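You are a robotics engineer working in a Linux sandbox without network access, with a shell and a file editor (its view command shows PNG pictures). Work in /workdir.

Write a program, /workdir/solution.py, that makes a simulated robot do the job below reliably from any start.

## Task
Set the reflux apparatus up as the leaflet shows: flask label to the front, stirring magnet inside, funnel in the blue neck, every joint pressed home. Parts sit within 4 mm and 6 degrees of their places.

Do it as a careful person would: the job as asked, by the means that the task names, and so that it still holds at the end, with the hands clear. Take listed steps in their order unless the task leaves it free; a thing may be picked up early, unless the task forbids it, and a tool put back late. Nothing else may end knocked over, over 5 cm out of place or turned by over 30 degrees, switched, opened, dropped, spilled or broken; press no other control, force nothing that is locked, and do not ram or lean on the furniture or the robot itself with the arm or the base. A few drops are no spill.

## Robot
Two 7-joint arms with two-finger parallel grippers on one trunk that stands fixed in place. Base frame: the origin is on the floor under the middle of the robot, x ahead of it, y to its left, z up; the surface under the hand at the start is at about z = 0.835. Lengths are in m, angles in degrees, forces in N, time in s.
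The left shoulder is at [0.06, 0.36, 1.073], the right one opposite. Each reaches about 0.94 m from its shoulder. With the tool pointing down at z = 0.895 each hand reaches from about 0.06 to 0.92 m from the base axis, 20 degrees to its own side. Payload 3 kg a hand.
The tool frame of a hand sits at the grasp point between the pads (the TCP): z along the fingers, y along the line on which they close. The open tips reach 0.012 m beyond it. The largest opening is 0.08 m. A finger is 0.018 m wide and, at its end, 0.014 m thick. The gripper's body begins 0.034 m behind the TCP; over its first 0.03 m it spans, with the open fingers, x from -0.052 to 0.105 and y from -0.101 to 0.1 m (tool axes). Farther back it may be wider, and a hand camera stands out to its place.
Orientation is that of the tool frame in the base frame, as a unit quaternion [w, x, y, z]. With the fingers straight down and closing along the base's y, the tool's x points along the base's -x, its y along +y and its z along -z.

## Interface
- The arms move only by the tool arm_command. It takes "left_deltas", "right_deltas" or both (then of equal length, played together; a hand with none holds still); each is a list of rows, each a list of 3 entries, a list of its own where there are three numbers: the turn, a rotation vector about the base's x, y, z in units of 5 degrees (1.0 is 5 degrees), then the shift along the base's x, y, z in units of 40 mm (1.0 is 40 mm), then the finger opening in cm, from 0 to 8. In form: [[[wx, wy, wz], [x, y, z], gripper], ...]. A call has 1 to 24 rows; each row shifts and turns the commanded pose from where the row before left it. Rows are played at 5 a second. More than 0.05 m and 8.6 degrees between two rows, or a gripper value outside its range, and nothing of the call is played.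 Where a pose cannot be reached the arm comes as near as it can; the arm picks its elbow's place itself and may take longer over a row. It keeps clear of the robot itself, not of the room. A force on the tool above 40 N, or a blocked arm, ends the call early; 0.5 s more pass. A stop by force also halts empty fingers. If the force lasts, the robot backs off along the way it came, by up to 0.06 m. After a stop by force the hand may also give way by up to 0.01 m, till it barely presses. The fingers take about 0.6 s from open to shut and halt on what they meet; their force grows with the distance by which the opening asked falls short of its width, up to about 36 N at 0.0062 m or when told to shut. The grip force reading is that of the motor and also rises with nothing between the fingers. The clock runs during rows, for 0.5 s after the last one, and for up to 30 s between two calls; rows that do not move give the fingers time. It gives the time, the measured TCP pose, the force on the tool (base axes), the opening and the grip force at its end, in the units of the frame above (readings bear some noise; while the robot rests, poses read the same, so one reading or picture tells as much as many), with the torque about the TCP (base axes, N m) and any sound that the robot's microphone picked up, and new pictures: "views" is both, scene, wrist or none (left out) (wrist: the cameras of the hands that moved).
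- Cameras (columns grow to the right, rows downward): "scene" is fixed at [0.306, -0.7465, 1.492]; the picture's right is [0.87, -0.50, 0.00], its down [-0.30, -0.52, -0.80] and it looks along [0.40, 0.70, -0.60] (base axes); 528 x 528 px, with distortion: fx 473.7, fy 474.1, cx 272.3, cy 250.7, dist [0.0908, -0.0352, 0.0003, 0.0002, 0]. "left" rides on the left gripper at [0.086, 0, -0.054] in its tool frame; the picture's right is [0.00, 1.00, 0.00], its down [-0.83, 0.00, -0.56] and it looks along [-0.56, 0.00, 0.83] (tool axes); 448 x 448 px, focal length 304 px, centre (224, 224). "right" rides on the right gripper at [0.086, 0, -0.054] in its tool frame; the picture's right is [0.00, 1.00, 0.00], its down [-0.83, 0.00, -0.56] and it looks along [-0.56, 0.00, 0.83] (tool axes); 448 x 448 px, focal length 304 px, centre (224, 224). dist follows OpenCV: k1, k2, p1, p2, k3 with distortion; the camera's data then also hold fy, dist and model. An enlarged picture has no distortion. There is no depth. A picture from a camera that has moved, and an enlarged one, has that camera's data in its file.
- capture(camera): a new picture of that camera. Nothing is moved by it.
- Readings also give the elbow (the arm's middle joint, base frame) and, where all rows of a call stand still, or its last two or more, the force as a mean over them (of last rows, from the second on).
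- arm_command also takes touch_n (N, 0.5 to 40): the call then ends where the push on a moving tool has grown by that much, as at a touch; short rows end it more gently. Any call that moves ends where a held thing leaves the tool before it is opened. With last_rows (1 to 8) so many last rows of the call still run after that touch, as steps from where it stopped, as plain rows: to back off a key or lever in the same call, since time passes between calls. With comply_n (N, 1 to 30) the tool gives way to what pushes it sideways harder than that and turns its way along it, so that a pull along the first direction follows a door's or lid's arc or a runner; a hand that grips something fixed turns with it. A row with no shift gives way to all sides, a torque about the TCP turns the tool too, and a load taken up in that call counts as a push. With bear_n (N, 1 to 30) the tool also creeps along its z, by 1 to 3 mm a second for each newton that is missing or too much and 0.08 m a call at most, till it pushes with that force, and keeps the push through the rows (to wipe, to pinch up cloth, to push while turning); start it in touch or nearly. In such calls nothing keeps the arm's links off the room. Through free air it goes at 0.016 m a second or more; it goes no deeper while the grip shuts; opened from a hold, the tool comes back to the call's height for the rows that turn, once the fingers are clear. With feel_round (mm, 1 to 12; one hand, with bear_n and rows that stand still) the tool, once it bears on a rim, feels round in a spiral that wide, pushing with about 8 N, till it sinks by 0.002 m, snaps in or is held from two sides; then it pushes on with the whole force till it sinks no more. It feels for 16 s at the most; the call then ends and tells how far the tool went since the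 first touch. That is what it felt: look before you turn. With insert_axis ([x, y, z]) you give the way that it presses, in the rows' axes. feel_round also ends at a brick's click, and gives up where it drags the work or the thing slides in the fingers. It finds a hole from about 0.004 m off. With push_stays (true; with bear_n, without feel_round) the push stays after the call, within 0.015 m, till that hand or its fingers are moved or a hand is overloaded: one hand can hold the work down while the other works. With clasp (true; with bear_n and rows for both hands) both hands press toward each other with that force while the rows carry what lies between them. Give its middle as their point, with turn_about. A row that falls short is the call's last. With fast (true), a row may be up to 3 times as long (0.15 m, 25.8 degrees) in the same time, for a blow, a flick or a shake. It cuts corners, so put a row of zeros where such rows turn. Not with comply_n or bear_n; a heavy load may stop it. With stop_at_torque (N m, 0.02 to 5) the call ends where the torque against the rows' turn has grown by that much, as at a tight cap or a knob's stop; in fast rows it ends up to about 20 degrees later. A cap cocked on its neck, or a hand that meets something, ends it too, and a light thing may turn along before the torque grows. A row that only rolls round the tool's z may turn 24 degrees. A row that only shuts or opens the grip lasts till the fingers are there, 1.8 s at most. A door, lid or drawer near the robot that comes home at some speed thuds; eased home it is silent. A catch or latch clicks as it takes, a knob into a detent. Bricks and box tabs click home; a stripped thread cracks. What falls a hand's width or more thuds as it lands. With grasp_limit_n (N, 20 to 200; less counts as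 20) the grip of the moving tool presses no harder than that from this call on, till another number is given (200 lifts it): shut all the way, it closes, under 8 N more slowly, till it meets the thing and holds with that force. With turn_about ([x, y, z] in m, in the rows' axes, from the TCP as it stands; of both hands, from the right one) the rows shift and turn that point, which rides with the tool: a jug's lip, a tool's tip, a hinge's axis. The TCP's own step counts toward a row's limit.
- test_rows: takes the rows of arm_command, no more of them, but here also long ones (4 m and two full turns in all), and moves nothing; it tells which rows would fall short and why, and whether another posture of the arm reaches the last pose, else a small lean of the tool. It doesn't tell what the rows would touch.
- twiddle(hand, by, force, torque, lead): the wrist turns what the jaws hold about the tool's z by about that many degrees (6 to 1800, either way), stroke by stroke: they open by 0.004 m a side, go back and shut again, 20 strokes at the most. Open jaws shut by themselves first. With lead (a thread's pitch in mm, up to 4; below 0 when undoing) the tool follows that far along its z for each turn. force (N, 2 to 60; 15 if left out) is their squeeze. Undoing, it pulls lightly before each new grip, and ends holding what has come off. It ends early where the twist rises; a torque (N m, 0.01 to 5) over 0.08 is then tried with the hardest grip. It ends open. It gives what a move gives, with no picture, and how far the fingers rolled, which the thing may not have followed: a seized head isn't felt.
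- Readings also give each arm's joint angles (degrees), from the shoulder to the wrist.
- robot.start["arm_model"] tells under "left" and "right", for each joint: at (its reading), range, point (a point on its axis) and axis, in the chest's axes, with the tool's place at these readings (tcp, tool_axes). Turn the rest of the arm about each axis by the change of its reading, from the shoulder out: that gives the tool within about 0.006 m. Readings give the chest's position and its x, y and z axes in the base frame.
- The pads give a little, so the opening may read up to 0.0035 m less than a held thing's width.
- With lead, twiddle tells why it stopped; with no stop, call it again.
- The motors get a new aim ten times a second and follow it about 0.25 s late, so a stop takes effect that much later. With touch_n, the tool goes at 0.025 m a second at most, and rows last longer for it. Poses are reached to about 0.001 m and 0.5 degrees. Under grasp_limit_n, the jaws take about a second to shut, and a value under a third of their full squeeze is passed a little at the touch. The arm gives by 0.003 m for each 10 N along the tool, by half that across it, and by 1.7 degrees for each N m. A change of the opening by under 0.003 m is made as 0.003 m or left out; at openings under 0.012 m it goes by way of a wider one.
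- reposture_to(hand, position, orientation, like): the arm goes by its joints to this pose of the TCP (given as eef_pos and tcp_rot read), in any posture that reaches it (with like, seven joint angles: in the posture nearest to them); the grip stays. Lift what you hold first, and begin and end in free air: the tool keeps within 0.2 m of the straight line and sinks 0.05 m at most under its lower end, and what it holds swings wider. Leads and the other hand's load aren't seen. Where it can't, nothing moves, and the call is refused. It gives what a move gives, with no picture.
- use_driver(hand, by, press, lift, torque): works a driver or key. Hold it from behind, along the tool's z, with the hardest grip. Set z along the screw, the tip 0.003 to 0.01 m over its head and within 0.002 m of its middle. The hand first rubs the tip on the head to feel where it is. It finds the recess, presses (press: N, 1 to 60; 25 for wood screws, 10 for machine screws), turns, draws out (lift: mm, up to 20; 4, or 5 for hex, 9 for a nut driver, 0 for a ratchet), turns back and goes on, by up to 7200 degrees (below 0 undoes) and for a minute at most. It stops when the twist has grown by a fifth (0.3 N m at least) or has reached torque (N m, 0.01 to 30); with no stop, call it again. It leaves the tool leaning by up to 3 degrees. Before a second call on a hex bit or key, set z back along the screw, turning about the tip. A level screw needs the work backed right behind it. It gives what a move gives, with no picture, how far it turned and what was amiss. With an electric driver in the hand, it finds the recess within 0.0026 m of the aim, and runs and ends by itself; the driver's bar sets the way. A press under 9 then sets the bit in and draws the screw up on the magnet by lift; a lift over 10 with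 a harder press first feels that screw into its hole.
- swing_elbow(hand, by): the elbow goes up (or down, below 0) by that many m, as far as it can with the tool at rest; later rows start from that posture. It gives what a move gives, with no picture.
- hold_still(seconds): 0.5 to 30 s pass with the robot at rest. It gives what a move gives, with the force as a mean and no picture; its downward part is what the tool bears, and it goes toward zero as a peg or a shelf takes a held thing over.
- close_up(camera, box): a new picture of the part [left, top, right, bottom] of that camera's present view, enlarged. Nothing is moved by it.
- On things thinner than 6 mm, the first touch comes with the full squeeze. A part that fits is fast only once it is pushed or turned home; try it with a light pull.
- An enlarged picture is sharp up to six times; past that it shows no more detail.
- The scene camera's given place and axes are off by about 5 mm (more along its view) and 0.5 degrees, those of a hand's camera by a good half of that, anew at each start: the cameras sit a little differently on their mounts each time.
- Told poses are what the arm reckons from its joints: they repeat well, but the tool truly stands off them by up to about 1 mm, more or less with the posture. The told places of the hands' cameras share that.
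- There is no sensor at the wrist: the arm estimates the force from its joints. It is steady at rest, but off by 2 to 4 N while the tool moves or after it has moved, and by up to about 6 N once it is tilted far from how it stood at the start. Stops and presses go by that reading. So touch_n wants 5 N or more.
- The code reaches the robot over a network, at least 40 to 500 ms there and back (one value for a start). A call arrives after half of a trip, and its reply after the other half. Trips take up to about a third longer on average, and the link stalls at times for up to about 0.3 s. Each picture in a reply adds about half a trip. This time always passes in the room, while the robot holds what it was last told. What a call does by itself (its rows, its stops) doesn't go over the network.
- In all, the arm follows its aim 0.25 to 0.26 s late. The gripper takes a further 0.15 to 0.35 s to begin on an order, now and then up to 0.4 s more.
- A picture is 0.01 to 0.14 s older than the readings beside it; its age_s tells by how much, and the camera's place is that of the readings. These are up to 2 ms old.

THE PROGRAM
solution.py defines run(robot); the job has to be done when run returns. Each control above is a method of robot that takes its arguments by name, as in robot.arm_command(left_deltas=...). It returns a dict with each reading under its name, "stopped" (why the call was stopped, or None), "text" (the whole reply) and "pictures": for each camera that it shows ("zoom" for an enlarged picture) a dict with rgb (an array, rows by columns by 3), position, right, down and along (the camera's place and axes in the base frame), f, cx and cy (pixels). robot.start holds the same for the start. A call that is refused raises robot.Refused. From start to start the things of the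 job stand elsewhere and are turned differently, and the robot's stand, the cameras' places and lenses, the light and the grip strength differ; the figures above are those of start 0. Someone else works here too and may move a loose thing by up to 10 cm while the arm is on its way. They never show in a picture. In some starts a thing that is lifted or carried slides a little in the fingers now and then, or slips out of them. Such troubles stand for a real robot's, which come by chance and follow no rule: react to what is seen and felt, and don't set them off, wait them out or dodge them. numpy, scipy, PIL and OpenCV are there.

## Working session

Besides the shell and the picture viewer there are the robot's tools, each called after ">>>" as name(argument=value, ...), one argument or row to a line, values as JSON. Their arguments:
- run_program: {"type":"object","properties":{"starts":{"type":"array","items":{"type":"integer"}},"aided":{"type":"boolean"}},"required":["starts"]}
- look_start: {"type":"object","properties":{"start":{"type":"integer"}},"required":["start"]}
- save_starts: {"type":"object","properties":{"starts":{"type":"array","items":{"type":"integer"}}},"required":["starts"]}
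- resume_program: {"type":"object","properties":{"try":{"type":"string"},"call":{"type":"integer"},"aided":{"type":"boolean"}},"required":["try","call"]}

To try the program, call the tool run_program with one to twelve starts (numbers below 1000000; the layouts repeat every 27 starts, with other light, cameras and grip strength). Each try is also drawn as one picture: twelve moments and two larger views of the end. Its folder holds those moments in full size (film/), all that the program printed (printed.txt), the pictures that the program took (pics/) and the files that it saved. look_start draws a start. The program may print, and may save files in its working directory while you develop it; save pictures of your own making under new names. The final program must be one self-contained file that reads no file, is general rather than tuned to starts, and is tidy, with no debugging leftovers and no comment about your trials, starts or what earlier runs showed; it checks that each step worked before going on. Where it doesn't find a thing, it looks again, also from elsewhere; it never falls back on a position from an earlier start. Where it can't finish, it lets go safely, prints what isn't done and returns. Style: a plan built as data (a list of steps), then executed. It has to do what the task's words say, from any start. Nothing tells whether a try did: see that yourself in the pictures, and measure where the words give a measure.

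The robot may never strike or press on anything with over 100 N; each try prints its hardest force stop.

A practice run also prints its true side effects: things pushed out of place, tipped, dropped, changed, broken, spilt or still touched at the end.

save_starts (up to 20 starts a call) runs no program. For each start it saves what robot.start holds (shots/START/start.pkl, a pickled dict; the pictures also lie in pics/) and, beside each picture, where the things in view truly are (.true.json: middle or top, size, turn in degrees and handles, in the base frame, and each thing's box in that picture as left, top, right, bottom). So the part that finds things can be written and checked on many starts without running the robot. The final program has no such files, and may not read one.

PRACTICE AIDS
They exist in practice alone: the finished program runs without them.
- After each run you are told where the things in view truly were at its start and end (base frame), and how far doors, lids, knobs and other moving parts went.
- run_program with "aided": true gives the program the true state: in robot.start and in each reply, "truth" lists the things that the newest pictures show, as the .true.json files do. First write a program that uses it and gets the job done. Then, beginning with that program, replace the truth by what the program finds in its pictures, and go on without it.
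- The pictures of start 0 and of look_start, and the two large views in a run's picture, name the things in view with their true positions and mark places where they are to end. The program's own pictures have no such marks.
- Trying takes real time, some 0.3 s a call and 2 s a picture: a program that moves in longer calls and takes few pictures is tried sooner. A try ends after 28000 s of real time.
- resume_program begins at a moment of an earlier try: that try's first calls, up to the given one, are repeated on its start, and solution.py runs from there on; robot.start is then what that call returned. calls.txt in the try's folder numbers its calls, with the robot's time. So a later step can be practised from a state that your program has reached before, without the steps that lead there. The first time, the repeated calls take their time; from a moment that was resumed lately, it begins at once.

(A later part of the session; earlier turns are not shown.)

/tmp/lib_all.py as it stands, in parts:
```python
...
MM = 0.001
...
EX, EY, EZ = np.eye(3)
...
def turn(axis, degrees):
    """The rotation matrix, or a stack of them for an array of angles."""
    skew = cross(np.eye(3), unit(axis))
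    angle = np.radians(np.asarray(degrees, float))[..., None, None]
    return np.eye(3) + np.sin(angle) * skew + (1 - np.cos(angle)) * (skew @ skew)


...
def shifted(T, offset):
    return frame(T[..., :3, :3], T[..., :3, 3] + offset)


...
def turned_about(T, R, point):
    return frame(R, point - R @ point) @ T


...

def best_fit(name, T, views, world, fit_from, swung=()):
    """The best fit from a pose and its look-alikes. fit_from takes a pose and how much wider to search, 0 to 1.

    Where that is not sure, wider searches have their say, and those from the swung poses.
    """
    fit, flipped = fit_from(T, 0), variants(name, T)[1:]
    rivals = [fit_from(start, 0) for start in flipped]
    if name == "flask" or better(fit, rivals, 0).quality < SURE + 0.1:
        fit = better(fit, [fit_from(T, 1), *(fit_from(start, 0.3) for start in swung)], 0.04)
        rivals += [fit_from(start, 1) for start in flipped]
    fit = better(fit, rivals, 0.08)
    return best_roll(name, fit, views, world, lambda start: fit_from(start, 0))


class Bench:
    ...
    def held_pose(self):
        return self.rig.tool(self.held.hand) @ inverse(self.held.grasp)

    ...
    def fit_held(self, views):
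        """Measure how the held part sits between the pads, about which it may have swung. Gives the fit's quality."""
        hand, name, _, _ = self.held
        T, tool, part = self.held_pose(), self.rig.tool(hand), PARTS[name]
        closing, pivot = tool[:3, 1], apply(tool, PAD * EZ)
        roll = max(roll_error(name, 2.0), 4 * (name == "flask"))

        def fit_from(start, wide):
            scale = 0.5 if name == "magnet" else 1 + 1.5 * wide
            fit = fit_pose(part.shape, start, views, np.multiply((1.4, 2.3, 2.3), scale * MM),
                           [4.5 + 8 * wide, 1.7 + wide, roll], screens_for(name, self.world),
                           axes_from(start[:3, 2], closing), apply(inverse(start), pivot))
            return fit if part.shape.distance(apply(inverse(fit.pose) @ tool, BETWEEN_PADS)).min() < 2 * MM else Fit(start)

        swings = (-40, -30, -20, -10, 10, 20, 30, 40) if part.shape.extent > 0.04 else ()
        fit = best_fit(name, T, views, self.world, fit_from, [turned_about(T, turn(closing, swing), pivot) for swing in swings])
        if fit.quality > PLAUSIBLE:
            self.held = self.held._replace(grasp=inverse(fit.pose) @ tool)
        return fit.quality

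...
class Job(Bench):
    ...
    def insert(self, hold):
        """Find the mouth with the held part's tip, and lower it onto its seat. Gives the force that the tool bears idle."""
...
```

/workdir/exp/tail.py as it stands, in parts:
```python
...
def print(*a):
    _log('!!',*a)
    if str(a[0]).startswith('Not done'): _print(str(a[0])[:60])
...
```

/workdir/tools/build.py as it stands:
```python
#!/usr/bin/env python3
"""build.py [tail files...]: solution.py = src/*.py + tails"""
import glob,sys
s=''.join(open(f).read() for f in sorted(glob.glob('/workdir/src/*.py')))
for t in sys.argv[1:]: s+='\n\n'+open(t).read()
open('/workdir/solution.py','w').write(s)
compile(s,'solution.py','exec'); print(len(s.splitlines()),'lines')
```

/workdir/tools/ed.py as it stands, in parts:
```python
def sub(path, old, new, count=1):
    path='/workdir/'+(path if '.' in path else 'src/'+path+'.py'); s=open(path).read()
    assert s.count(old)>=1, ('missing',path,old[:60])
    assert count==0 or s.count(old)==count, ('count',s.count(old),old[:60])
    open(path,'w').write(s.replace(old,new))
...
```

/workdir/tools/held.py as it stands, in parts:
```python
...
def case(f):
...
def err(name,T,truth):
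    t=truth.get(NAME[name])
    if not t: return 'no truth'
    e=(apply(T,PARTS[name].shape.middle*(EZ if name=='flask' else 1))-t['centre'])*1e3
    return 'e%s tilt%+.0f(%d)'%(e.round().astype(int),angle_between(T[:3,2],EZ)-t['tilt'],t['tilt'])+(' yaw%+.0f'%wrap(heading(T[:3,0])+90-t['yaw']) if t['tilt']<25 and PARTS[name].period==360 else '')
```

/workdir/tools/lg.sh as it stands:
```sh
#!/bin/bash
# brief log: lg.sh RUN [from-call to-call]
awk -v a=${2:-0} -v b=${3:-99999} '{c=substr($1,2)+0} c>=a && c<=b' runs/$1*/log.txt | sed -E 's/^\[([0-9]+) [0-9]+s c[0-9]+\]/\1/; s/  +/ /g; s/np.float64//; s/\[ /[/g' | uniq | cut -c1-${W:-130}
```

```bash
cd /workdir && cat src/j_job.py
```

```text
# ---------------------------------------------------------------- the job

GATE = 15 * MM
TOUCH, PRESS, LEAN = 8.0, 30.0, 0.6
UNLOCKED = ("block", "dial", "magnet")
SETBACKS = (Trouble, LookupError, ValueError)  # The last two come of a part that is struck off and of a fit that breaks down.


def bearers(name):
    """The joints that bear a push on a part, from the flask's up to its own."""
    return [] if name in UNLOCKED else [*bearers(PARTS[name].host), name]


def seat_in(world, name):
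    """Where a part belongs; for the magnet, where it is let go."""
    front = world.pose("block")[:3, 0] - EX if name in ("flask", "dial") else world.pose("flask")[:3, 0]
    return frame(axes_from(EZ, front) @ turn(EX, 90 * (name == "magnet")),
                 apply(world.pose(PARTS[name].host), PARTS[name].seat[:3, 3]))


class Job(Bench):
    """The handling of the parts."""

    def __init__(self, robot):
        super().__init__(robot)
        self.site = self.source = None
        self.retries = collections.Counter()
        self.failed, self.doubtful = [], set()

    def creep(self, hand, goal, slack):
        """Move gently to a pose. Gives whether the tool came within the slack of it before it touched anything."""
        reply = self.rig.move(hand, goal, 0.01, gently=6 * MM, touch_n=TOUCH)
        return not reply["stopped"] or separation(self.rig.tool(hand), goal)[0] < slack

    def descend(self, hand, name, goal, slack=4 * MM):
        """Creep from the present pose to one at a part; where something is in the way, go back."""
        start = self.rig.aim[hand]
        if not self.creep(hand, goal, slack):
            self.rig.move(hand, start)
            self.lost.add(name)
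            raise Trouble(f"something is in the way at the {name}")

    def take(self, name, hold):
        """Pick a part up."""
        hand, before = hold.hand, self.world.pose(name)
        self.failed.append(hold.tool)
        self.park(OTHER[hand])
        self.rig.grip(hand, hold.opening)
        self.go(hand, shifted(hold.tool, hold.away), hold.q)
        views = self.confirm(hand, name)
        for share in (0.45, 0):
            T = self.world.pose(name)
            tool = carried(name, before, T) @ hold.tool
            grasp = only(inverse(T) @ tool, hold.width)
            hover = shifted(tool, hold.away)
            if angle_between(before[:3, 2], T[:3, 2]) > 30 or not self.planner.holds(
                    name, T, grasp, self.world, hold.rise, [hand], -0.3 * MM):
                self.rig.move(hand, shifted(hold.tool, hold.away))
                raise Replan
            if share:
                if separation(hover, self.rig.aim[hand])[0] > 2 * MM:
                    self.rig.move(hand, hover)
                self.rig.move(hand, shifted(tool, share * hold.away), rest=1)
                self.confirm(hand, name, earlier=views)
        self.descend(hand, name, tool)
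        try:
            self.confirm(hand, name, 1.5 * MM)
            seen = self.world.pose(name)
            stray = apply(carried(name, T, seen), tool[:3, 3]) - tool[:3, 3]
            if norm(stray) > 5 * MM:
                raise Trouble(f"the {name} has moved")
            if norm(stray) > 2 * MM and abs(T[2, 2]) > 0.7:
                self.creep(hand, shifted(tool, stray * (1, 1, 0)), 0)
                T = shifted(T, stray * (1, 1, 0))
            width = self.rig.grip(hand, 0, grasp_limit_n=200)
            if not 1.5 * MM < width < hold.width + 4 * MM:
                self.lost.add(name)
                raise Trouble(f"the fingers missed the {name}")
        except Trouble:
            self.rig.grip(hand, hold.opening)
            self.rig.move(hand, hover)
            raise
        self.held = Held(hand, name, squeezed(inverse(T) @ self.rig.tool(hand)), width + 2 * MM)
        self.source = hold._replace(tool=self.rig.tool(hand))
        del self.world.things[name]
        self.rig.move(hand, shifted(self.rig.aim[hand], hold.rise * EZ), 0.01, rest=1)
        self.check_grip()
        self.failed.pop()
        if name not in SOFT:
            self.fit_held([self.look_at(hand, name, self.held_pose())])

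    def check_grip(self):
        """See that the held part is still between the fingers; else it is lost."""
        if self.held and self.rig.width(self.held.hand) < 0.5 * self.held.width - 1.5 * MM + 1.5 * MM * (self.held.width < 0.01):
            name, T = self.held.name, self.held_pose()
            self.held = None
            self.world.put(name, shifted(T, (TABLE - apply(T, PARTS[name].shape.skin(0.008))[:, 2].min()) * EZ))
            self.lost.add(name)
            raise Trouble(f"the {name} has slipped out of the fingers")

    def let_go(self, hold, T):
        """Open the fingers at a part's new pose and draw the hand away."""
        hand, name = self.held.hand, self.held.name
        self.rig.relax(hand, self.rig.aim[hand])
        self.rig.grip(hand, hold.opening)
        self.held, self.barred = None, []
        self.world.put(name, T)
        self.rig.move(hand, shifted(self.rig.aim[hand], hold.away), 0.01)

    def ways_to(self, T, rise, planned=Planner.holds):
        """The ways to bring the held part to a pose, or to one that is like it."""
        hand, name, grasp, width = self.held
        return planned(self.planner, name, T, as_held(name, grasp, width), self.world, rise, [hand], -0.5 * MM)

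    def put_down(self, spot=None, zones=()):
        """Lay the held part on the counter: at this pose if it can be, else where there is room, else where it came from."""
        hand, name = self.held.hand, self.held.name
        self.park(OTHER[hand])
        spots = [pose for pose, _ in self.planner.spots(name, self.held_pose(), self.world.joined(dict(zones)), [hand])]
        holds = (hold for T in (spots if spot is None else [spot, *spots])
                 for hold in self.ways_to(shifted(T, 1.5 * MM * EZ), 0.05)[:1])
        for hold in itertools.chain(itertools.islice(holds, 4), [self.source]):
            with contextlib.suppress(NoWay):
                self.go(hand, shifted(hold.tool, hold.rise * EZ), hold.q)
                break
        else:
            raise Trouble(f"there is no room to put the {name} down")
        self.check_grip()
        self.creep(hand, shifted(hold.tool, -1.5 * MM * EZ), 0)
        self.let_go(hold, shifted(hold.tool, -1.5 * MM * EZ * (hold is not self.source)) @ inverse(self.held.grasp))
        self.follow_up(name)

    def nudge(self, name, stroke):
        """Press the shut fingertips on a lying part and slide it along."""
        hand, first = stroke.hand, stroke.tools[0]
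        self.park(OTHER[hand])
        self.rig.grip(hand, 0)
        self.go(hand, backed(first, HOVER), stroke.q)
        before = self.world.pose(name)
        self.confirm(hand, name)
        T = self.world.pose(name)
        if angle_between(before[:3, 2], T[:3, 2]) > 8:
            raise Replan
        offset = (self.middle(name) - apply(before, PARTS[name].shape.middle)) * (1, 1, 0)
        self.rig.move(hand, backed(shifted(first, offset), 0.03))
        self.descend(hand, name, shifted(first, offset), 8 * MM)
        offset[2] = max(self.rig.aim[hand][2, 3] - first[2, 3], 0) - 4 * MM
        for tool in corners(stroke.tools):
            if self.rig.move(hand, shifted(tool, offset), 0.008, touch_n=15)["stopped"]:
                break
        reached = frame(tool[:3, :3], (*self.rig.aim[hand][:2, 3], tool[2, 3]))
        self.world.put(name, reached @ inverse(first) @ before)
        self.rig.move(hand, backed(self.rig.aim[hand], HOVER), 0.01)
        self.follow_up(name)

    def future(self, name):
        """The world as it will be when it is a part's turn."""
        world = self.world.plus("block", self.world.pose("block") if self.site is None else self.site)
        for other in itertools.takewhile(lambda part: part != name, ORDER):
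            if other not in self.tower:
                world.put(other, seat_in(world, other))
        return world

    def picks(self, name, T, spare=False):
        """The ways to pick a part up; those cost more that are like one that has failed."""
        holds = self.planner.picks(name, T, self.world, grasps_of(name, spare))
        offsets = [[separation(hold.tool, tool) for tool in self.failed] for hold in holds]
        return cheapest_first(holds, [sum(0.7 * ramp(angle, 60, 10) for gap, angle in row if gap < 0.02) for row in offsets])

    def fetch(self, name, aside=False, zones=(), waiting=()):
        """Take a part in a grasp that suits its seat, or just move it aside, to a free spot outside of the zones.

        A part that the fingers cannot get at is slid into the open, or its neighbours are moved away.
        """
        for _ in range(10):
            with contextlib.suppress(Replan):
                if (rest := at_rest(name, self.world.pose(name), self.world)) is not None:
                    self.world.put(name, rest)
                T, future = upright_roll(name, self.world.pose(name)), self.future(name)
                seats = self.planner.seats(name, seat_in(future, name), grasps_of(name), future, PARTS[name].dip + GATE)
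                picks = self.picks(name, T)
                pair = None if aside else best_pair(picks, seats)
                if pair and pair[0].cost + pair[1].cost < 2.6:
                    return self.take(name, pair[0])
                hemmed, picks = not picks, picks or self.picks(name, T, True)
                cost, hold, spot = self.planner.relay(name, T, picks, seats, self.world, future, dict(zones))
                if pair and pair[0].cost + pair[1].cost < cost + 1.5:
                    return self.take(name, pair[0])
                slidable = abs(T[2, 2]) < 0.7 and name not in ("flask", "dial")
                if hemmed and slidable and (cost > 8 or hold.cost > 1.6):
                    stroke = self.planner.nudge(name, T, self.world)
                    if stroke and stroke.worth > 1:
                        self.nudge(name, stroke)
                        continue
                if hold is None:
                    self.make_room(name, zones, waiting)
                    continue
                self.take(name, hold)
                self.put_down(spot, zones)
                if aside:
                    return
        raise Trouble(f"the {name} cannot be taken in a fitting grasp")

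    def make_room(self, name, zones, waiting):
        """Move the neighbour that hems a part in most, or else slide the part as far as it goes."""
        def ease(world):
            return min(hold.cost for spare in (False, True)
                       for hold in [*self.planner.picks(name, T, world, grasps_of(name, spare)), Hold(10, *[None] * 9)])
        T, top = self.world.pose(name), self.middle(name) + np.outer([0, 0.05, 0.1], EZ)
        gaps = {other: self.world.only(other).clearance(top, np.array([0.03, 0.08, 0.08]), 0.1)
                for other in self.loose() if other not in (name, *waiting)}
        near = [other for other in gaps if gaps[other] < 0.05]
        stroke = self.planner.nudge(name, T, self.world)
        if near and len(waiting) < 2 and (stroke is None or ease(self.world.without(*near)) < 10):
            zones = {**dict(zones), "round the " + name: (Balls(top[:1], np.array([0.12])), np.eye(4))}
            worst = min(near, key=lambda other: gaps[other] + ease(self.world.without(other)))
            return self.fetch(worst, True, zones, (*waiting, name))
        if stroke is None:
            self.lost.add(name)
            raise Hemmed(f"the fingers cannot get at the {name}")
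        self.nudge(name, stroke)

    def seat_for_held(self):
        """The held part's seat; a part that has no front may stay turned as it is."""
        seat = seat_in(self.world, self.held.name)
        roll = angle_about(seat[:3, 2], seat[:3, 0], self.held_pose()[:3, 0])
        return seat @ frame(turn(EZ, roll * (PARTS[self.held.name].period != 360)))

    def line_up(self, name):
        """Bring a part over its host, where the other hand can see it if that may be. Gives its hold at the seat."""
        if not self.held:
            self.fetch(name)
        hand, rise, arrived = self.held.hand, PARTS[name].dip + GATE, False
        for way in unlike(self.ways_to(seat_in(self.world, name), rise, Planner.seats), 35)[:3]:
            self.park(OTHER[hand])
            with contextlib.suppress(NoWay):
                self.go(hand, shifted(way.tool, rise * EZ), way.q)
                self.check_grip()
                arrived, hold = True, self.set_right(way)
                if hold:
                    return hold
                self.barred = []
        if not arrived:
            self.put_down()
            raise Replan
        return self.hover(rise)

    def set_right(self, way):
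        """Set the held part straight over its seat by the other hand's camera. Gives its hold there, or None if unseen."""
        name, misses = self.held.name, []
        self.rig.grip(OTHER[way.hand], OPEN)
        for stations in self.stations(name, way, self.mouth(name)):
            try:
                for _ in range(4):
                    seen, misses = self.observe(name, stations, self.mouth(name)), []
                    self.check_grip()
                    if not seen:
                        break
                    stations.reverse()
                    distance, angle = separation(self.held_pose(), shifted(self.seat_for_held(), way.rise * EZ))
                    hold = self.hover(way.rise)
                    if distance < 4 * MM and angle < 3:
                        return hold
            except NoWay:
                continue
            except Unseen as miss:
                self.barred += [q for _, q in stations[:1]]
                misses.append(miss)
                if len(misses) == 2:
                    break
        if misses:
            self.lost.add("block")
            raise misses[-1]
        return None

    def hover(self, rise):
        """Set the held part straight over its seat, from close by. Gives its hold at the seat."""
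        (hand, name, grasp, width), seat = self.held, self.seat_for_held()
        ways = self.planner.holds(name, seat, only(grasp, width), self.world, rise, [hand], -MM)
        distance, angle = separation(self.held_pose(), shifted(seat, rise * EZ))
        if not ways or distance > 0.08 or angle > 25:
            raise Replan
        self.rig.move(hand, shifted(ways[0].tool, rise * EZ), 0.01, rest=1)
        return ways[0]

    def mouth(self, name):
        """The middle of the opening that takes a part."""
        return seat_in(self.world, name)[:3, 3] + (PARTS[name].dip - 0.012 * (name == "magnet")) * EZ

    def open_joints(self):
        """How many of the tower's joints have not snapped home, or have popped since."""
        return sum(name not in UNLOCKED for name in self.tower) - sum(self.rig.clicks)

    def insert(self, hold):
        """Find the mouth with the held part's tip, and lower it onto its seat. Gives the force that the tool bears idle."""
        rig, hand, name = self.rig, self.held.hand, self.held.name
        gate, dip, stalls = rig.aim[hand], PARTS[name].dip, 0
        idle = rig.sink(hand, shifted(hold.tool, (dip + 2 * MM) * EZ), inverse(self.held.grasp)[:3, 3])
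        for _ in range(12):
            left, push = rig.tool(hand)[2, 3] - hold.tool[2, 3], rig.force(hand)[2] - idle[2]
            entered = left < dip - 3 * MM
            if left < 2.5 * MM or (entered and left < 6 * MM and (push > 4 or stalls)) or (stalls > 1 and left < min(dip / 2, GATE)):
                return idle
            if stalls > 2:
                break
            if stalls and not entered:
                rig.feel(hand)
                stalls += 1
            else:
                drop = left - MM if left < 0.012 else min(left - 6 * MM, 0.04)
                stalls += bool(rig.give_way(hand, idle, drop, touch_n=TOUCH)["stopped"])
            self.check_grip()
        rig.move(hand, gate, 0.01)
        raise Trouble(f"the {name} does not go into the {PARTS[name].host}")

    def press(self, hand, idle, since, gain=1):
        """Push down, harder and harder, till so many more joints are locked than before a given click, and ease off.

        Over a side neck the push leans toward the flask's foot. It ends early where a pop follows a snap.
        """
        rig = self.rig
        start, top = rig.aim[hand], rig.tool(hand)[2, 3]
        foot = seat_in(self.world, "flask")[:3, 3] - start[:3, 3]
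        aside = np.hypot(*foot[:2]) > 0.02
        for _ in range(26):
            push, slid, heard = rig.force(hand)[2] - idle[2], top - rig.tool(hand)[2, 3], rig.clicks[since:]
            if sum(heard) >= gain or (1 in heard and heard[-1] < 0) or push > PRESS - 4 * aside or slid > 0.01:
                break
            lean = aside * LEAN * (push + 4) * foot / foot[2]
            if rig.give_way(hand, idle + lean, (2 if push < 9 else 1.3) * MM)["stopped"]:
                break
        rig.relax(hand, start)

    def install(self, name):
        """Fetch a part and press it home in its host. One that is held off its axis is taken anew for the press."""
        hold = self.line_up(name)
        hand, gate, since = hold.hand, self.rig.aim[hold.hand], len(self.rig.clicks)
        try:
            idle = self.insert(hold)
            if centred(hold):
                self.press(hand, idle, since, 1 + (name == "condenser" and self.open_joints() > 0))
                if 1 not in self.rig.clicks[since:] and self.retries[name] < 2:
                    self.retries[name] += 1
                    self.rig.move(hand, gate, 0.01)
                    raise Trouble(f"the {name} does not snap home")
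            self.let_go(hold, self.seat_for_held())
        finally:
            if self.rig.clicks[since:] != [1]:
                self.doubt(name)
        self.tower.append(name)
        with contextlib.suppress(Trouble):
            self.secure()

    def stand_in(self, name):
        """Fetch a part, lower it into its well and see that it stays there."""
        hold = self.line_up(name)
        self.insert(hold)
        self.let_go(hold, self.seat_for_held())
        self.confirm(hold.hand, name)
        if not alike(PARTS[name], self.world.pose(name), seat_in(self.world, name), 0.01):
            raise Trouble(f"the {name} does not stand in its well")
        self.tower.append(name)

    def drop_in(self, name):
        """Fetch a part and let it fall into the flask. If it is not seen to arrive there, it must be nowhere else."""
        hold = self.line_up(name)
        bottom = shifted(self.seat_for_held(), -0.14 * EZ)
        eye = OTHER[hold.hand] if self.watch_flask(hold, bottom[:3, 3]) else hold.hand
        self.insert(hold)
        before = self.rig.look(eye, bottom[:3, 3], 0.03)
        self.rig.grip(hold.hand, hold.opening)
        arrived = changed_share(before, self.rig.look(eye, bottom[:3, 3], 0.03)) > 0.01
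        self.let_go(hold, bottom)
        if not arrived:
            self.lost.add(name)
            self.find_lost()
            T = self.world.pose(name) if name in self.world.things else bottom
            if separation(T, bottom)[0] > 0.05 and at_rest(name, T, self.world) is not None:
                raise Trouble(f"the {name} has missed the flask")
            self.world.put(name, bottom)
        self.tower.append(name)

    def doubt(self, name):
        """Note that the joints that bore the work on a part may be open."""
        self.doubtful |= set(bearers(name))

    def secure(self):
        """While a joint is open, press the doubtful ones again, the lowest first. One that stays silent is locked.

        Where the fingers cannot get at the flask, it is pressed by way of the condenser, once that is in.
        """
        for _ in range(20):
            if self.open_joints() <= 0:
                self.doubtful = set()
                return
            names, since = sorted(self.doubtful, key=lambda name: (len(bearers(name)), ORDER.index(name)))[:1], len(self.rig.clicks)
            if not names:
                break
            if not self.press_again(names[0]) and names == ["flask"]:
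                if "condenser" not in self.tower:
                    return
                names.append("condenser")
                self.press_again("condenser")
            heard = self.rig.clicks[since:]
            if 1 not in heard:
                self.doubtful -= set(names)
            if -1 in heard:
                self.doubtful |= {"flask", *bearers(names[-1])[:-1]}
        raise Trouble("a joint has not been heard to snap home")

    def secure_all(self):
        self.doubtful |= set(self.tower) - set(UNLOCKED)
        self.secure()

    def press_again(self, name):
        """Take hold of a part of the tower and press it down. Gives whether the fingers could get at it."""
        holds = self.planner.holds(name, self.world.pose(name), grasps_of(name), self.world, 0.01)
        for hold in list(filter(centred, holds))[:12:4]:
            hand, since = hold.hand, len(self.rig.clicks)
            try:
                self.park(OTHER[hand])
                self.rig.grip(hand, hold.opening)
                self.go(hand, shifted(hold.tool, hold.away), hold.q)
            except NoWay:
                continue
            arrived = self.creep(hand, hold.tool, 2 * MM)
            if arrived:
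                idle = self.rig.force(hand)
                self.rig.grip(hand, 0, grasp_limit_n=200)
                self.press(hand, idle, since)
                self.rig.grip(hand, hold.opening)
            self.rig.move(hand, shifted(hold.tool, hold.away), 0.01)
            if arrived:
                return True
        return False

    def block_goal(self):
        """The place for the block, its front toward the robot, for which the fewest parts have to be moved first.

        Gives its pose, the zones to keep free and the parts that lie in its way or that the tower would hem in.
        """
        start, room = self.world.pose("block")[:3, 3], self.world.pose("racks")[:3, 3]
        order = [name for name in ORDER if name in self.loose()]
        picks = {name: self.planner.picks(name, self.world.pose(name), self.world.without("block", *order[:k]))
                 for k, name in enumerate(order)}
        options = []
        for X, Y in grid(0.01, 0.15, 0.24, 0.37, 0.02):
            goal = frame(turn(EZ, 180), room + (X, Y, 0))
            lane = np.linspace(start, goal[:3, 3], 12) + 0.02 * EZ
            zones = {"lane": (Balls(lane, np.r_[np.full(11, 0.095), 0.11]), np.eye(4))}
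            tower, blockers = World().plus("block", goal), []
            for name in ORDER:
                if name in picks:
                    skin = self.world.skin(name)
                    roomy = norm(skin - lane[-1]).min() > 0.17
                    if World(zones).clearance(skin) < 0 or not (self.planner.any_free(picks[name], tower) if picks[name] else roomy):
                        blockers.append(name)
                tower.put(name, seat_in(tower, name))
            tight = self.world.only("racks", "leaflet").clearance(lane[3:], 0.075) < 0
            options.append((len(blockers) + 5 * tight + 8 * abs(goal[0, 3] - 0.68) + 4 * abs(goal[1, 3]), goal, zones, blockers))
        return min(options, key=lambda option: option[0])[1:]

    def set_up(self, name):
        """Clear the way for the block and the arm, and drag the block by its rim to where both hands can work on it."""
        self.site, zones, blockers = self.block_goal()
        strokes = (self.planner.haul(self.world.pose(name), self.site, self.world.without(*gone))
                   for gone in (blockers, self.loose()))
        for stroke in itertools.islice(filter(None, strokes), 1):
            sweep = {"arm": (Balls(*self.rig.arms[stroke.hand].balls(stroke.q)), np.eye(4)),
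                     "hand": (hand_shape(round(RIM_OPENING / MM)), stroke.tools[0])}
            blockers += [other for other in self.loose()
                         if other not in blockers and World(sweep).clearance(self.world.skin(other)) < 4 * MM]
            zones.update(sweep)
        for blocker in blockers:
            with contextlib.suppress(Hemmed):
                self.fetch(blocker, True, zones)
        self.find(name)
        for _ in range(6):
            distance, angle = separation(self.world.pose(name), self.site)
            if distance < 0.02 and angle < 2.5:
                self.site = None
                return
            with contextlib.suppress(Replan):
                self.drag(name, self.planner.haul(self.world.pose(name), self.site, self.world))
        raise Trouble("the block does not come to its place")

    def drag(self, name, stroke):
        if stroke is None:
            raise Trouble("the block cannot be moved")
        hand, before = stroke.hand, self.world.pose(name)
        self.park(OTHER[hand])
        self.rig.grip(hand, RIM_OPENING)
        self.go(hand, backed(stroke.tools[0], HOVER), stroke.q)
        self.confirm(hand, name)
        if separation(before, self.world.pose(name))[0] > 4 * MM:
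            raise Replan
        self.descend(hand, name, stroke.tools[0])
        try:
            self.confirm(hand, name)
            if not 0.012 < self.rig.grip(hand, 0, grasp_limit_n=28) < 0.03:
                self.lost.add(name)
                raise Trouble("the fingers missed the block's rim")
            for tool in stroke.tools[[0, -1]]:
                self.rig.move(hand, shifted(tool, -3 * MM * EZ), 0.008)
            moved = self.rig.tool(hand) @ inverse(stroke.tools[0]) @ before
            self.put(name, frame(axes_from(EZ, moved[:3, 0]), (*moved[:2, 3], before[2, 3])))
        finally:
            self.rig.relax(hand, self.rig.tool(hand))
            self.rig.grip(hand, RIM_OPENING)
            self.rig.move(hand, backed(self.rig.aim[hand], HOVER))
        self.confirm(hand, name, 5 * MM)

    def attempt(self, step):
        """Carry a step out, starting over after each trouble. Gives the last trouble if it was not done."""
        for _ in range(step.tries):
            try:
                self.check_grip()
                if self.held and self.held.name != step.part:
                    self.put_down()
                if step.part:
                    self.find(step.part)
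                return step.action(self, *filter(None, [step.part]))
            except SETBACKS as trouble:
                last = trouble
        return last

    def withdraw(self):
        """Put down what is held, and take the hands away."""
        with contextlib.suppress(*SETBACKS):
            self.check_grip()
            if self.held:
                self.put_down()
        if self.held:
            hand = self.held.hand
            self.creep(hand, shifted(self.rig.aim[hand], (TABLE - self.rig.aim[hand][2, 3]) * EZ), 0)
            self.rig.grip(hand, self.held.width + WIDE)
            self.rig.move(hand, backed(self.rig.aim[hand], HOVER), 0.01)
            self.held = None
        for hand in HANDS:
            with contextlib.suppress(*SETBACKS):
                self.park(hand)


Step = collections.namedtuple("Step", "text action part tries", defaults=(None, 8))
PLAN = [
    Step("find the parts", Job.survey, tries=3),
    Step("set the heating block up", Job.set_up, "block"),
    Step("flask into the block, label to the front", Job.install, "flask"),
    Step("dial thermometer into the block's well", Job.stand_in, "dial"),
    Step("stirring magnet into the flask", Job.drop_in, "magnet"),
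    Step("adaptor into the red neck", Job.install, "adaptor"),
    Step("sleeve onto the adaptor", Job.install, "sleeve"),
    Step("stem thermometer through the sleeve", Job.install, "thermometer"),
    Step("funnel into the blue neck", Job.install, "funnel"),
    Step("stopper into the funnel", Job.install, "stopper"),
    Step("condenser into the middle neck", Job.install, "condenser"),
    Step("drying tube onto the condenser", Job.install, "drying tube"),
    Step("bung into the drying tube", Job.install, "bung"),
    Step("every joint pressed home", Job.secure_all, tries=3),
]
ORDER = [step.part for step in PLAN if step.part not in (None, "block")]


def run(robot):
    job = Job(robot)
    for k, step in enumerate(PLAN):
        trouble = job.attempt(step)
        if trouble:
            print(f"Not done, because {trouble}: " + "; ".join(step.text for step in PLAN[k:]))
            break
    job.withdraw()
```

```bash
cd /workdir && cat src/h_rig.py; cat tools/held.py
```

```text
# ---------------------------------------------------------------- the robot

OPEN = 0.08
YIELD = 0.2 * MM
FINGER_BOXES = ([10, 290, 160, 440], [288, 290, 438, 440])


class Trouble(Exception):
    """Something did not go as planned; the step may be tried again."""


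class NoWay(Trouble):
    """An arm cannot get to a pose; nothing has been touched."""


class Hemmed(Trouble):
    """The fingers cannot get at a part."""


class Unseen(Trouble):
    """A part does not show where it should."""


class Replan(Trouble):
    """A closer look has shown that the move has to be planned anew."""

    def __str__(self):
        return "the plan no longer fits"


class Rig:
    """The robot's readings, cameras and plain motions. clicks: 1 for each joint heard to snap home, -1 for each pop."""

    def __init__(self, robot):
        self.robot, self.readings = robot, dict(robot.start)
        self.arms = {hand: Arm(robot.start, hand) for hand in HANDS}
        self.lenses = {hand: Lens() for hand in HANDS}
        self.aim = {hand: self.tool(hand) for hand in HANDS}
        self.jaws = {hand: OPEN for hand in HANDS}
        self.clicks = []

    def call(self, control, **arguments):
        try:
            reply = getattr(self.robot, control)(**arguments)
        except self.robot.Refused as refusal:
            raise NoWay(f"{control} was refused ({refusal})") from refusal
        self.readings.update(reply)
        self.clicks += [1 if sound == "snap" else -1 for sound in re.findall("snap|pop", str(reply.get("heard")))]
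        return reply

    def tool(self, hand):
        w, x, y, z = self.readings[hand + "_tcp_rot"]
        return frame(Rotation.from_quat([x, y, z, w]).as_matrix(), self.readings[hand + "_eef_pos"])

    def joints(self, hand):
        return np.array(self.readings[hand + "_joint angles"], float)

    def width(self, hand):
        return self.readings[hand + "_grip_width"]

    def force(self, hand):
        return np.array(self.readings[hand + "_ft_force"], float)

    def body(self, hand):
        """One arm and its hand as things to keep clear of."""
        return {hand + " arm": (Balls(*self.arms[hand].balls(self.joints(hand))), np.eye(4)),
                hand + " hand": (hand_shape(2 * round(self.width(hand) / MM / 2)), self.tool(hand))}

    def move(self, hand, goal, step=0.02, rest=0, gently=0.0, **options):
        """Move the tool in a straight line, by so far in a row, and then rest for some rows. Gives the last reply.

        gently: how much of the way's end to take in very short rows.
        """
        start = self.aim[hand]
        distance, angle = separation(start, goal)
        slow = min(gently / (distance + 1e-9), 0.9)
        counts = int(max(1, np.ceil(distance / step), np.ceil(angle / (200 * step)))), int(np.ceil(slow * distance / (1.5 * MM)))
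        spin = np.degrees(rotvec(goal[:3, :3] @ start[:3, :3].T)) / 5
        shift = (goal[:3, 3] - start[:3, 3]) / 0.04
        rows = [[(spin * share / count).tolist(), (shift * share / count).tolist(), self.jaws[hand] * 100]
                for share, count in zip((1 - slow, slow), counts) for _ in range(count)] + self.still(hand) * rest
        for first in range(0, len(rows), 24):
            reply = self.call("arm_command", **{hand + "_deltas": rows[first:first + 24]}, **options)
            if reply["stopped"]:
                self.aim[hand] = self.tool(hand)
                return reply
        self.aim[hand] = goal
        return reply

    def still(self, hand):
        return [[[0, 0, 0], [0, 0, 0], self.jaws[hand] * 100]]

    def grip(self, hand, opening, **options):
        """Open or shut the fingers and give their opening."""
        self.jaws[hand] = float(np.clip(opening, 0, OPEN))
        self.call("arm_command", **{hand + "_deltas": self.still(hand) * 4}, **options)
        return self.width(hand)

    def sink(self, hand, goal, point):
        """Go down to a pose in short steps, each of which sets right how far a point of the tool has strayed.

        Gives the force that the tool bears idle.
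        """
        lead, forces = np.zeros(3), []
        for height in np.multiply((8, 4, 0, 3, 0, 3, 0), MM):
            step = shifted(goal, height * EZ)
            self.move(hand, shifted(step, lead), 0.006, rest=1)
            forces.append(self.force(hand))
            error = (apply(step, point) - apply(self.tool(hand), point)) * (1, 1, 0)
            if height == 0 and norm(error) < 0.5 * MM:
                break
            lead = np.clip(lead + 0.8 * error, -3 * MM, 3 * MM)
        return np.mean(forces, 0)

    def feel(self, hand):
        """Let a held part that bears on a rim feel round for the opening."""
        self.call("arm_command", **{hand + "_deltas": self.still(hand) * 3}, bear_n=7, feel_round=3, insert_axis=[0, 0, -1])
        self.aim[hand] = self.tool(hand)

    def give_way(self, hand, wanted, drop, **options):
        """Go down by so much, and a little sideways toward where the tool bears the wanted force."""
        aside = np.clip(YIELD * (self.force(hand) - wanted), -MM, MM) * (1, 1, 0)
        return self.move(hand, shifted(self.aim[hand], aside - drop * EZ), 0.006, rest=2, **options)

    def relax(self, hand, pose):
        """Take the push off the tool: aim at a pose, but at the height where the tool is."""
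        self.move(hand, shifted(pose, (self.tool(hand)[2, 3] - pose[2, 3]) * EZ), 0.004, rest=1)

    def travel(self, hand, path, goal):
        """Follow a path of postures by the joints, in legs that keep close to it, and end at the goal."""
        arm, at = self.arms[hand], 0
        while at < len(path) - 1:
            to = at + 1
            while to < len(path) - 1 and self.straight(arm, path[at:to + 2]):
                to += 1
            pose = goal if to == len(path) - 1 else arm.pose(path[to])
            reply = self.call("reposture_to", hand=hand, position=pose[:3, 3].tolist(), like=path[to].tolist(),
                              orientation=np.roll(Rotation.from_matrix(pose[:3, :3]).as_quat(), 1).tolist())
            self.aim[hand] = self.tool(hand) if reply["stopped"] else pose
            if reply["stopped"]:
                raise Trouble(f"the {hand} arm was stopped on its way ({reply['stopped']})")
            at = to

    @staticmethod
    def straight(arm, path):
        """Whether turning the joints evenly from the first posture to the last stays near the ones between."""
        span = path[-1] - path[0]
        even = path[0] + np.clip((path - path[0]) @ span / (span @ span + 1e-9), 0, 1)[:, None] * span
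        corners = np.array([(0, 0, 0.05), (0.1, 0.1, -0.06), (0.1, -0.1, -0.06)])
        stray = norm(apply(arm.pose(even), corners) - apply(arm.pose(path), corners))
        return abs(span).max() < 60 and stray.max() < 7 * MM

    def look(self, hand, centre=None, radius=0.0, box=None):
        """A view from a hand's camera: the whole picture, or a close-up of a box or of a ball in the room."""
        if centre is not None:
            x, y, depth = apply(inverse(self.tool(hand) @ MOUNT), centre)
            half = int(np.clip(304 * radius / max(depth, 0.02), 38, 224))
            u, v = np.clip(np.array([x, y]) * 304 / max(depth, 0.02) + 224, half, 448 - half).astype(int).tolist()
            box = [u - half, v - half, u + half, v + half] if half < 200 else None
        if box:
            picture = self.call("close_up", camera=hand, box=box)["pictures"]["zoom"]
        else:
            picture = self.call("capture", camera=hand)["pictures"][hand]
        fingers = hand_shape(round(self.width(hand) / MM), False), self.tool(hand)
        return View(picture, self.tool(hand)[:3, 3], self.lenses[hand], [fingers, *self.body(OTHER[hand]).values()])

    def calibrate(self, views, close_ups):
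        """Find how the hands' cameras truly sit, and set the given views (hand, view) right."""
        for hand in HANDS:
            self.lenses[hand].tcp = find_tcp([view for side, view in views if side == hand], close_ups[hand], self.width(hand))
        for hand, R in find_turns(views, self.lenses).items():
            self.lenses[hand].turn = R
        for hand, view in views:
            view.pose = self.lenses[hand].pose(view.told_axes, view.tcp)
exec(open('/workdir/tools/dev.py').read())
NAME={'block':'heating block','magnet':'stirring magnet','dial':'dial thermometer','flask':'three-neck flask','adaptor':'thermometer adaptor','sleeve':'rubber sleeve','thermometer':'stem thermometer','funnel':'dropping funnel','stopper':'funnel stopper','condenser':'coil condenser','drying tube':'drying tube','bung':'vented bung'}
class FakeRig:
    def __init__(s,d): s.d=d
    def tool(s,h): return s.d['tools'][h]
    def width(s,h): return s.d['widths'][h]
def case(f):
    d=pickle.load(open(f,'rb'));b=Bench.__new__(Bench);b.rig=FakeRig(d);b.held=Held(*d['held']) if d['held'] else None
    b.world=World({n:(PARTS[n].shape if n in PARTS else FURNITURE.get(n,LEAFLET),T) for n,T in d['poses'].items()})
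    views=[]
    for rgb,pose,ff,c,tcp,ax in d['views']:
        v=View.__new__(View);v.rgb,v.pose,v.f,v.centre,v.tcp,v.told_axes,v.size=rgb,pose,ff,c,tcp,ax,rgb.shape[0]
        own=[h for h in HANDS if np.linalg.norm(d['tools'][h][:3,3]-tcp)<0.002]
        v.screens=[(hand_shape(round(d['widths'][h]/MM),h not in own),d['tools'][h]) for h in HANDS if h in own or (b.held and h==b.held.hand)]
        views.append(v)
    return b,views,{t['name']:t for t in d['truth'] or []}
def err(name,T,truth):
    t=truth.get(NAME[name])
    if not t: return 'no truth'
    e=(apply(T,PARTS[name].shape.middle*(EZ if name=='flask' else 1))-t['centre'])*1e3
    return 'e%s tilt%+.0f(%d)'%(e.round().astype(int),angle_between(T[:3,2],EZ)-t['tilt'],t['tilt'])+(' yaw%+.0f'%wrap(heading(T[:3,0])+90-t['yaw']) if t['tilt']<25 and PARTS[name].period==360 else '')
```

```bash
cd /workdir && cat src/c_fit.py | sed -n 1,272p | grep -n "^def \|^class " ; sed -n '/^def fit_pose/,/^def [a-z_]*(/p' src/c_fit.py | head -120; ls runs/038_start59/dump | tr '\n' ' '
```

```text
5:class Lens:
16:class View:
63:def compress(rgb):
67:def changed_share(before, after):
74:def visible_edges(shape, T, view, step, others):
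102:class EdgeProfiles:
174:class Fit:
181:def fit_pose(shape, T, views, shift=3 * MM, tilt=5.0, others=(), axes=np.eye(3), pivot=None, step=None):
213:def find_tcp(views, close_ups, opening):
231:def matched_rays(views):
255:def find_turns(views, lenses):
def fit_pose(shape, T, views, shift=3 * MM, tilt=5.0, others=(), axes=np.eye(3), pivot=None, step=None):
    """Refine a pose from the edges in the views.

    shift (m) and tilt (degrees) are the expected errors along and about the given axes, at the pivot.
    """
    pivot = shape.middle if pivot is None else np.asarray(pivot, float)
    extent = shape.extent + norm(pivot - shape.middle)
    step = step or float(np.clip(extent / 20, 1 * MM, 3 * MM))
    shift, tilt = np.ones(3) * shift, np.ones(3) * np.radians(tilt)
    root = np.zeros((6, 6))
    root[:3, :3], root[3:, 3:] = axes * shift, axes * tilt
    information = np.linalg.inv(root @ root.T)
    wide = max(2.0 * np.hypot(shift.max(), 0.7 * extent * np.median(tilt)), 2 * MM)
    first, rng, result = T, np.random.default_rng(0), Fit(T)
    for stage, reach in enumerate((wide, max(wide / 3, 2 * MM), 1.5 * MM)):
        centre = apply(T, pivot)
        mean = np.r_[apply(first, pivot) - centre, rotvec(first[:3, :3] @ T[:3, :3].T)]
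        edges = EdgeProfiles(shape, T, views, centre, reach, step, others)
        if len(edges.motion) < 12:
            return Fit(T)
        change = edges.search(mean, root, rng) if stage == 0 else np.zeros(6)
        change, normal = edges.settle(change, mean, information, reach / (8, 4, 4)[stage])
        T = shifted(turned_about(T, Rotation.from_rotvec(change[3:]).as_matrix(), centre), change[:3])
        support = edges.support(change)
        by_view = [support[edges.view_of == k].mean() if (edges.view_of == k).sum() >= 8 else np.nan
                   for k in range(len(views))]
        result = Fit(T, support.mean(), by_view, np.sqrt(np.linalg.eigvalsh(np.linalg.inv(normal)[:3, :3])[-1]))
    return result


# ---------------------------------------------------------------- camera calibration

def find_tcp(views, close_ups, opening):
0094_held_dial.pkl 0184_held_flask.pkl 0286_held_flask.pkl 0308_held_flask.pkl 0353_held_dial.pkl 0378_held_dial.pkl 0413_held_magnet.pkl 0436_held_magnet.pkl 0450_held_magnet.pkl 0487_held_adaptor.pkl 0508_held_adaptor.pkl 0575_held_sleeve.pkl 0612_held_thermometer.pkl 0635_held_thermometer.pkl 0674_held_funnel.pkl 0695_held_funnel.pkl 0706_held_funnel.pkl 0742_held_stopper.pkl 0761_held_stopper.pkl 0772_held_stopper.pkl 0805_held_condenser.pkl 0833_held_condenser.pkl 0860_held_condenser.pkl 
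```

```bash
cd /workdir && W=170 tools/lg.sh 038_start59 770 880 | cut -c1-190
```

```text
771 host funnel q0.68 [0.59 0.8 ] [0.1 0.1 0. ] 0.0d
772 held stopper q0.56 tip [0.1 0.1 0. ] 2.9d w22.4 err[-1 0 -1]
773 lined right tilt77 cost0.16 keyNone open44
776 sunk tip-seat [-0. 0.1 22.9] 0.3d w22.4
777 gw 16.9 tip-seat [-0.3 -0.4 6.6] 0.3d dF [0.6 0.3 0.3] F [0.4 1. -1.8] M [0.08 0.03 0.28] w22.4
778 gw 5.6 tip-seat [0. -0.1 0.7] 0.2d dF [1.6 0.6 0.3] F [1.4 1.3 -1.8] M [0.16 0.07 0.26] w22.4
778 inserted tip-seat [0. -0.1 0.7] 0.2d
779 gw 2.0 tip-seat [0.2 0. 0.5] 0.2d dF [1.3 0. 1.3] F [1.1 1.1 1.8] M [0.1 0.08 0.25] w22.4
780 gw 2.0 tip-seat [0.3 0.3 0.4] 0.2d dF [1. -0.5 2.4] F [0.8 0.9 5.1] M [0.12 0.11 0.25] w22.4
781 gw 2.0 tip-seat [0.4 0.3 0.3] 0.1d dF [-0.5 -0.8 3.7] F [-0.7 0.9 8.3] M [0.12 0.17 0.29] w22.4
782 gw 1.3 tip-seat [0.4 0.3 0.2] 0.2d dF [0.3 -1.5 3.3] F [0.1 0.4 9.9] M [0.08 0.12 0.22] w22.4
783 gw 1.3 tip-seat [0.4 0.1 0.1] 0.5d dF [0.6 -0. 4.3] F [0.4 2. 11.8] M [0.12 0.15 0.2 ] w22.4
784 HEARD snap
784 gw 1.3 tip-seat [0.5 0.4 -0.5] 0.2d dF [-0.5 -0.1 4.1] F [-0.7 2.1 12.8] M [0.05 0.23 0.16] w22.4
785 pressed [1] locked 6 set() tip-seat [0. 0.4 -0.4] 0.4d
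788 STEP condenser into the middle neck
788 take condenser left tilt45 cost0.25 key(False, 153, (270.0)) open40
798 refit condenser q0.60 0.6mm 0.2d err[1 0 1] yaw-1
798 refit condenser q0.36 6.0mm 3.7d err[6 -2 0] yaw-5
800 refit condenser q0.58 0.5mm 0.4d err[0 0 1] yaw-0
800 refit condenser q0.36 5.3mm 5.0d err[6 -2 0] yaw-6
802 refit condenser q0.62 0.4mm 0.5d err[0 0 1] yaw-0
802 refit condenser q0.32 1.5mm 0.3d err[1 0 0] yaw-1
805 held condenser q0.38 tip [4.8 -3.1 2.3] 123.7d w17.9 err[8 -16 22] yaw-123
832 host flask q0.73 [0.71 0.66 0.78 0.7 ] [1.1 0.7 -0.3] 0.1d
833 held condenser q0.39 tip [-6. -2.2 -0.9] 62.6d w17.9 err[10 1 20] yaw-61
833 !! Replan the plan no longer fits
840 HEARD pop
859 host flask q0.47 [0.55 0.26 0.55 0.25] [0.8 2.5 1.7] 2.5d
859 rolled flask q0.47>0.52 3.8d
860 held condenser q0.42 tip [-17.7 3.3 0.2] 91.7d w17.9 err[-2 0 20] yaw+30
860 !! Replan the plan no longer fits
860 put_down condenser False
871 STOP arm_command stopped in row 6 (TOUCH {'left': [2.2, -0.3, 1.6]}
```

```bash
cd /workdir && cat tools/ed.py && python3 - <<'E'
import sys; sys.path.insert(0,'tools')
from ed import *
sub('i_bench','''        """Measure how the held part sits between the pads, about which it may have swung. Gives the fit's quality."""''','''        """Measure how the held part sits between the pads, where it may have swung or slid. Gives the fit's quality."""''')
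sub('i_bench','''        fit = best_fit(name, T, views, self.world, fit_from, [turned_about(T, turn(closing, swing), pivot) for swing in swings])
''','''        slips = [turned_about(T, turn(closing, swing), pivot) for swing in swings]
        slips += [shifted(T, slide * (closing[2] * closing - EZ)) for slide in (8 * MM, 16 * MM, 24 * MM) if swings]
        fit = best_fit(name, T, views, self.world, fit_from, slips)
''')
sub('i_bench','''def best_fit(name, T, views, world, fit_from, swung=()):''','''def best_fit(name, T, views, world, fit_from, slips=()):''')
sub('i_bench','''and those from the swung poses.''','''and those from the poses that a slip would give.''')
sub('i_bench','''for start in swung)]''','''for start in slips)]''')
E
python3 tools/build.py exp/tail.py; cat tools/dev.py; cat > /tmp/h1.py <<'E'
exec(open('/workdir/tools/held.py').read())
import sys,time
for f in sys.argv[1:]:
    b,views,truth=case(f); n=b.held.name
    e0=err(n,b.held_pose(),truth); t=time.time()
    q=b.fit_held(views)
    print(f[-40:],'from',e0,'-> q%.2f'%q,err(n,b.held_pose(),truth),'%.1fs'%(time.time()-t))
E
OMP_NUM_THREADS=1 python3 -W ignore /tmp/h1.py runs/038_start59/dump/08*
```

```text
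def sub(path, old, new, count=1):
    path='/workdir/'+(path if '.' in path else 'src/'+path+'.py'); s=open(path).read()
    assert s.count(old)>=1, ('missing',path,old[:60])
    assert count==0 or s.count(old)==count, ('count',s.count(old),old[:60])
    open(path,'w').write(s.replace(old,new))
def between(path, start, end, new):
    path='/workdir/'+(path if '.' in path else 'src/'+path+'.py'); s=open(path).read()
    i=s.index(start); j=s.index(end,i+1) if end else len(s)
    open(path,'w').write(s[:i]+new+s[j:])
3113 lines
import sys,glob,pickle,os,time
sys.path.insert(0,'/workdir/tools')
_src=''.join(open(f).read() for f in sorted(glob.glob('/workdir/src/*.py')))
open('/tmp/lib_all.py','w').write(_src)
exec(compile(_src,'/tmp/lib_all.py','exec'))
from PIL import Image
np.set_printoptions(precision=3,suppress=True,linewidth=200)
def overlay(view,items,scale=1,others=()):
    im=cv2.resize(view.rgb,None,fx=scale,fy=scale,interpolation=cv2.INTER_CUBIC)
    for shape,T in items:
        d=np.linalg.norm(T[:3,3]-view.eye)
        p,u,n,a,b=visible_edges(shape,T,view,max(5*d/view.f/scale,0.0003),others)
        for q in u: cv2.circle(im,(int((q[0]*scale-.5)*16),int((q[1]*scale-.5)*16)),12,(255,0,255),-1,cv2.LINE_AA,4)
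    return im
def tile(ims,cols,out='/tmp/m.png',size=None):
    if size: ims=[cv2.resize(i,(size,int(size*i.shape[0]/i.shape[1])),interpolation=cv2.INTER_AREA) for i in ims]
    w=max(i.shape[1] for i in ims);h=max(i.shape[0] for i in ims)
    m=np.zeros((h*((len(ims)+cols-1)//cols),w*cols,3),np.uint8)
    for k,i in enumerate(ims): m[k//cols*h:k//cols*h+i.shape[0],k%cols*w:k%cols*w+i.shape[1]]=i
    Image.fromarray(m).save(out)
def load(s):
    return pickle.load(open(sorted(glob.glob(f'/workdir/runs/00[78]_start{s}/survey.pkl'))[-1],'rb'))
def truths(D):
    T={}
    for v in D:
        for t in v.get('truth') or []: T[t['name']]=t
    return T
_MOUNT=frame(np.array([[0,1,0],[-.8267,0,-.5626],[-.5626,0,.8267]]).T,[0.086,0,-0.054])
def calview(s,v,_C={}):
    if not _C: _C.update(pickle.load(open('/workdir/tools/cal12.pkl','rb')))
    c=_C[s];k=int(v['cam']=='left'); w=View(v);w.told=frame(w.told_axes,v['position'])
    R=w.told[:3,:3]@Rotation.from_rotvec(c['rot'][k]*1e-3).as_matrix()
    P=(w.told@inverse(_MOUNT))[:3,3]-c['off'][k]+(k-.5)*c['lr']*1e-3+[0,0,0.00075]
    w.pose=frame(R,P-R@c['pc'][k]); return w
def unwrap(view,T,zr,rr,k=6):
    z=T[:3,2];mid=T[:3,3]+z*np.mean(zr)*MM;s=unit(np.cross(z,view.eye-mid))
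    Z,Rr=np.meshgrid(np.arange(zr[0]*k,zr[1]*k)/k+.5/k,np.arange(-rr*k,rr*k)/k+.5/k)
    im=sample(view.rgb,view.project(T[:3,3]+Z[...,None]*MM*z+Rr[...,None]*MM*s)[0]).copy()
    for a in range(0,zr[1],5):
        x=int((a-zr[0])*k); cv2.line(im,(x,0),(x,8 if a%10 else 14),(255,255,0),1)
        if a%10==0:
            cv2.putText(im,str(a),(x+2,24),0,0.4,(255,255,0),1)
        for r in range(-(rr//5)*5,rr,5): im[int((r+rr)*k),min(x,im.shape[1]-1)]=(255,0,255); im[int((r+rr)*k)-1,min(x,im.shape[1]-1)]=(255,0,255)
    cv2.putText(im,'%.0f'%angle_between(z,view.eye-mid),(2,im.shape[0]-4),0,0.4,(0,255,255),1)
    return im
def edge_score(shape,cases,step=0.0015):
    tot=0;n=0
    for views,T in cases:
        e=EdgeProfiles(shape,T,views,T[:3,3],0.5*MM,step,())
        tot+=np.sqrt(e.raw[:,e.BINS]*e.strength[:,e.BINS]).sum();n+=len(e.raw)
    return tot/n
def tune(make,P,cases,keys=None,rounds=3,span=(1.5,0.6,0.3),step=0.0015,**kw):
    for r in range(rounds):
        sh=make(**P)
        F=[fit_pose(sh,T,views,**kw) for views,T in cases]
        cases[:]=[(c[0],f.pose) for c,f in zip(cases,F)]
        print('q',np.array([f.quality for f in F]))
        for k in keys or P:
            ds=np.linspace(-span[r],span[r],7)
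            sc=[edge_score(make(**{**P,k:P[k]+d}),cases,step) for d in ds]
            P[k]=round(float(P[k]+ds[int(np.argmax(sc))]),2)
        print(P,flush=True)
    return P
def upright(t):
    return frame(turn(EZ,t['yaw']-90),[t['centre'][0],t['centre'][1],t['foot_top_z'][0]])
def tri(views,px):
    A=np.zeros((3,3));b=np.zeros(3)
    for v,u in zip(views,px):
        d=v.rays(np.array(u,float));M=np.eye(3)-np.outer(d,d);A+=M;b+=M@v.eye
    return np.linalg.solve(A,b)
def rectify(view,z,x0,x1,y0,y1,res=0.001):
    Y,X=np.meshgrid(np.arange(y1,y0,-res)-res/2,np.arange(x1,x0,-res)-res/2)
    u,d=view.project(np.stack([X,Y,0*X+z],-1))
    im=sample(view.rgb,u).astype(float); im[(u<0).any(-1)|(u>view.size).any(-1)|(d<0)]=np.nan
    return im
def sample(image, pixels):
    """Bilinear values of an image at a two-dimensional array of pixel coordinates."""
    pixels = (pixels - 0.5).astype(np.float32)
    return cv2.remap(image, pixels[..., 0], pixels[..., 1], cv2.INTER_LINEAR, borderMode=cv2.BORDER_REPLICATE)


def topdown(W,extra=(),k=750,label=''):
    im=np.full((int(.62*k),int(1.05*k),3),40,np.uint8);room=W.pose('racks')[:3,3]
    for sh,T,c in [(*W.things[n],None) for n in W.things if n not in('counter','shelf')]+[(*e,(255,0,255)) for e in extra]:
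        P=apply(T,sh.skin(0.004 if sh.extent<.2 else .012))-room;P=P[np.argsort(P[:,2])]
        for p in P:
            cv2.circle(im,(int((.82-p[1])*k),int((.5-p[0])*k)),1,c or (int(min(255,80+p[2]*1800)),int(max(0,220-p[2]*900)),120),-1)
    cv2.line(im,(0,int((.5-COUNTER_FRONT)*k)),(2000,int((.5-COUNTER_FRONT)*k)),(255,255,255));cv2.putText(im,label,(5,20),0,.7,(255,255,255),2)
    return im
038_start59/dump/0805_held_condenser.pkl from e[ 0  0 19] tilt+0(0) yaw+0 -> q0.45 e[ -1 -18   1] tilt+2(0) yaw-173 1.6s
038_start59/dump/0833_held_condenser.pkl from e[17 -5 21] tilt-2(2) yaw-123 -> q0.52 e[ 1  1 -1] tilt+1(2) yaw+9 5.3s
038_start59/dump/0860_held_condenser.pkl from e[ 15 -10  20] tilt-8(8) yaw-61 -> q0.62 e[-1 -1  0] tilt-0(8) yaw+1 5.2s
```

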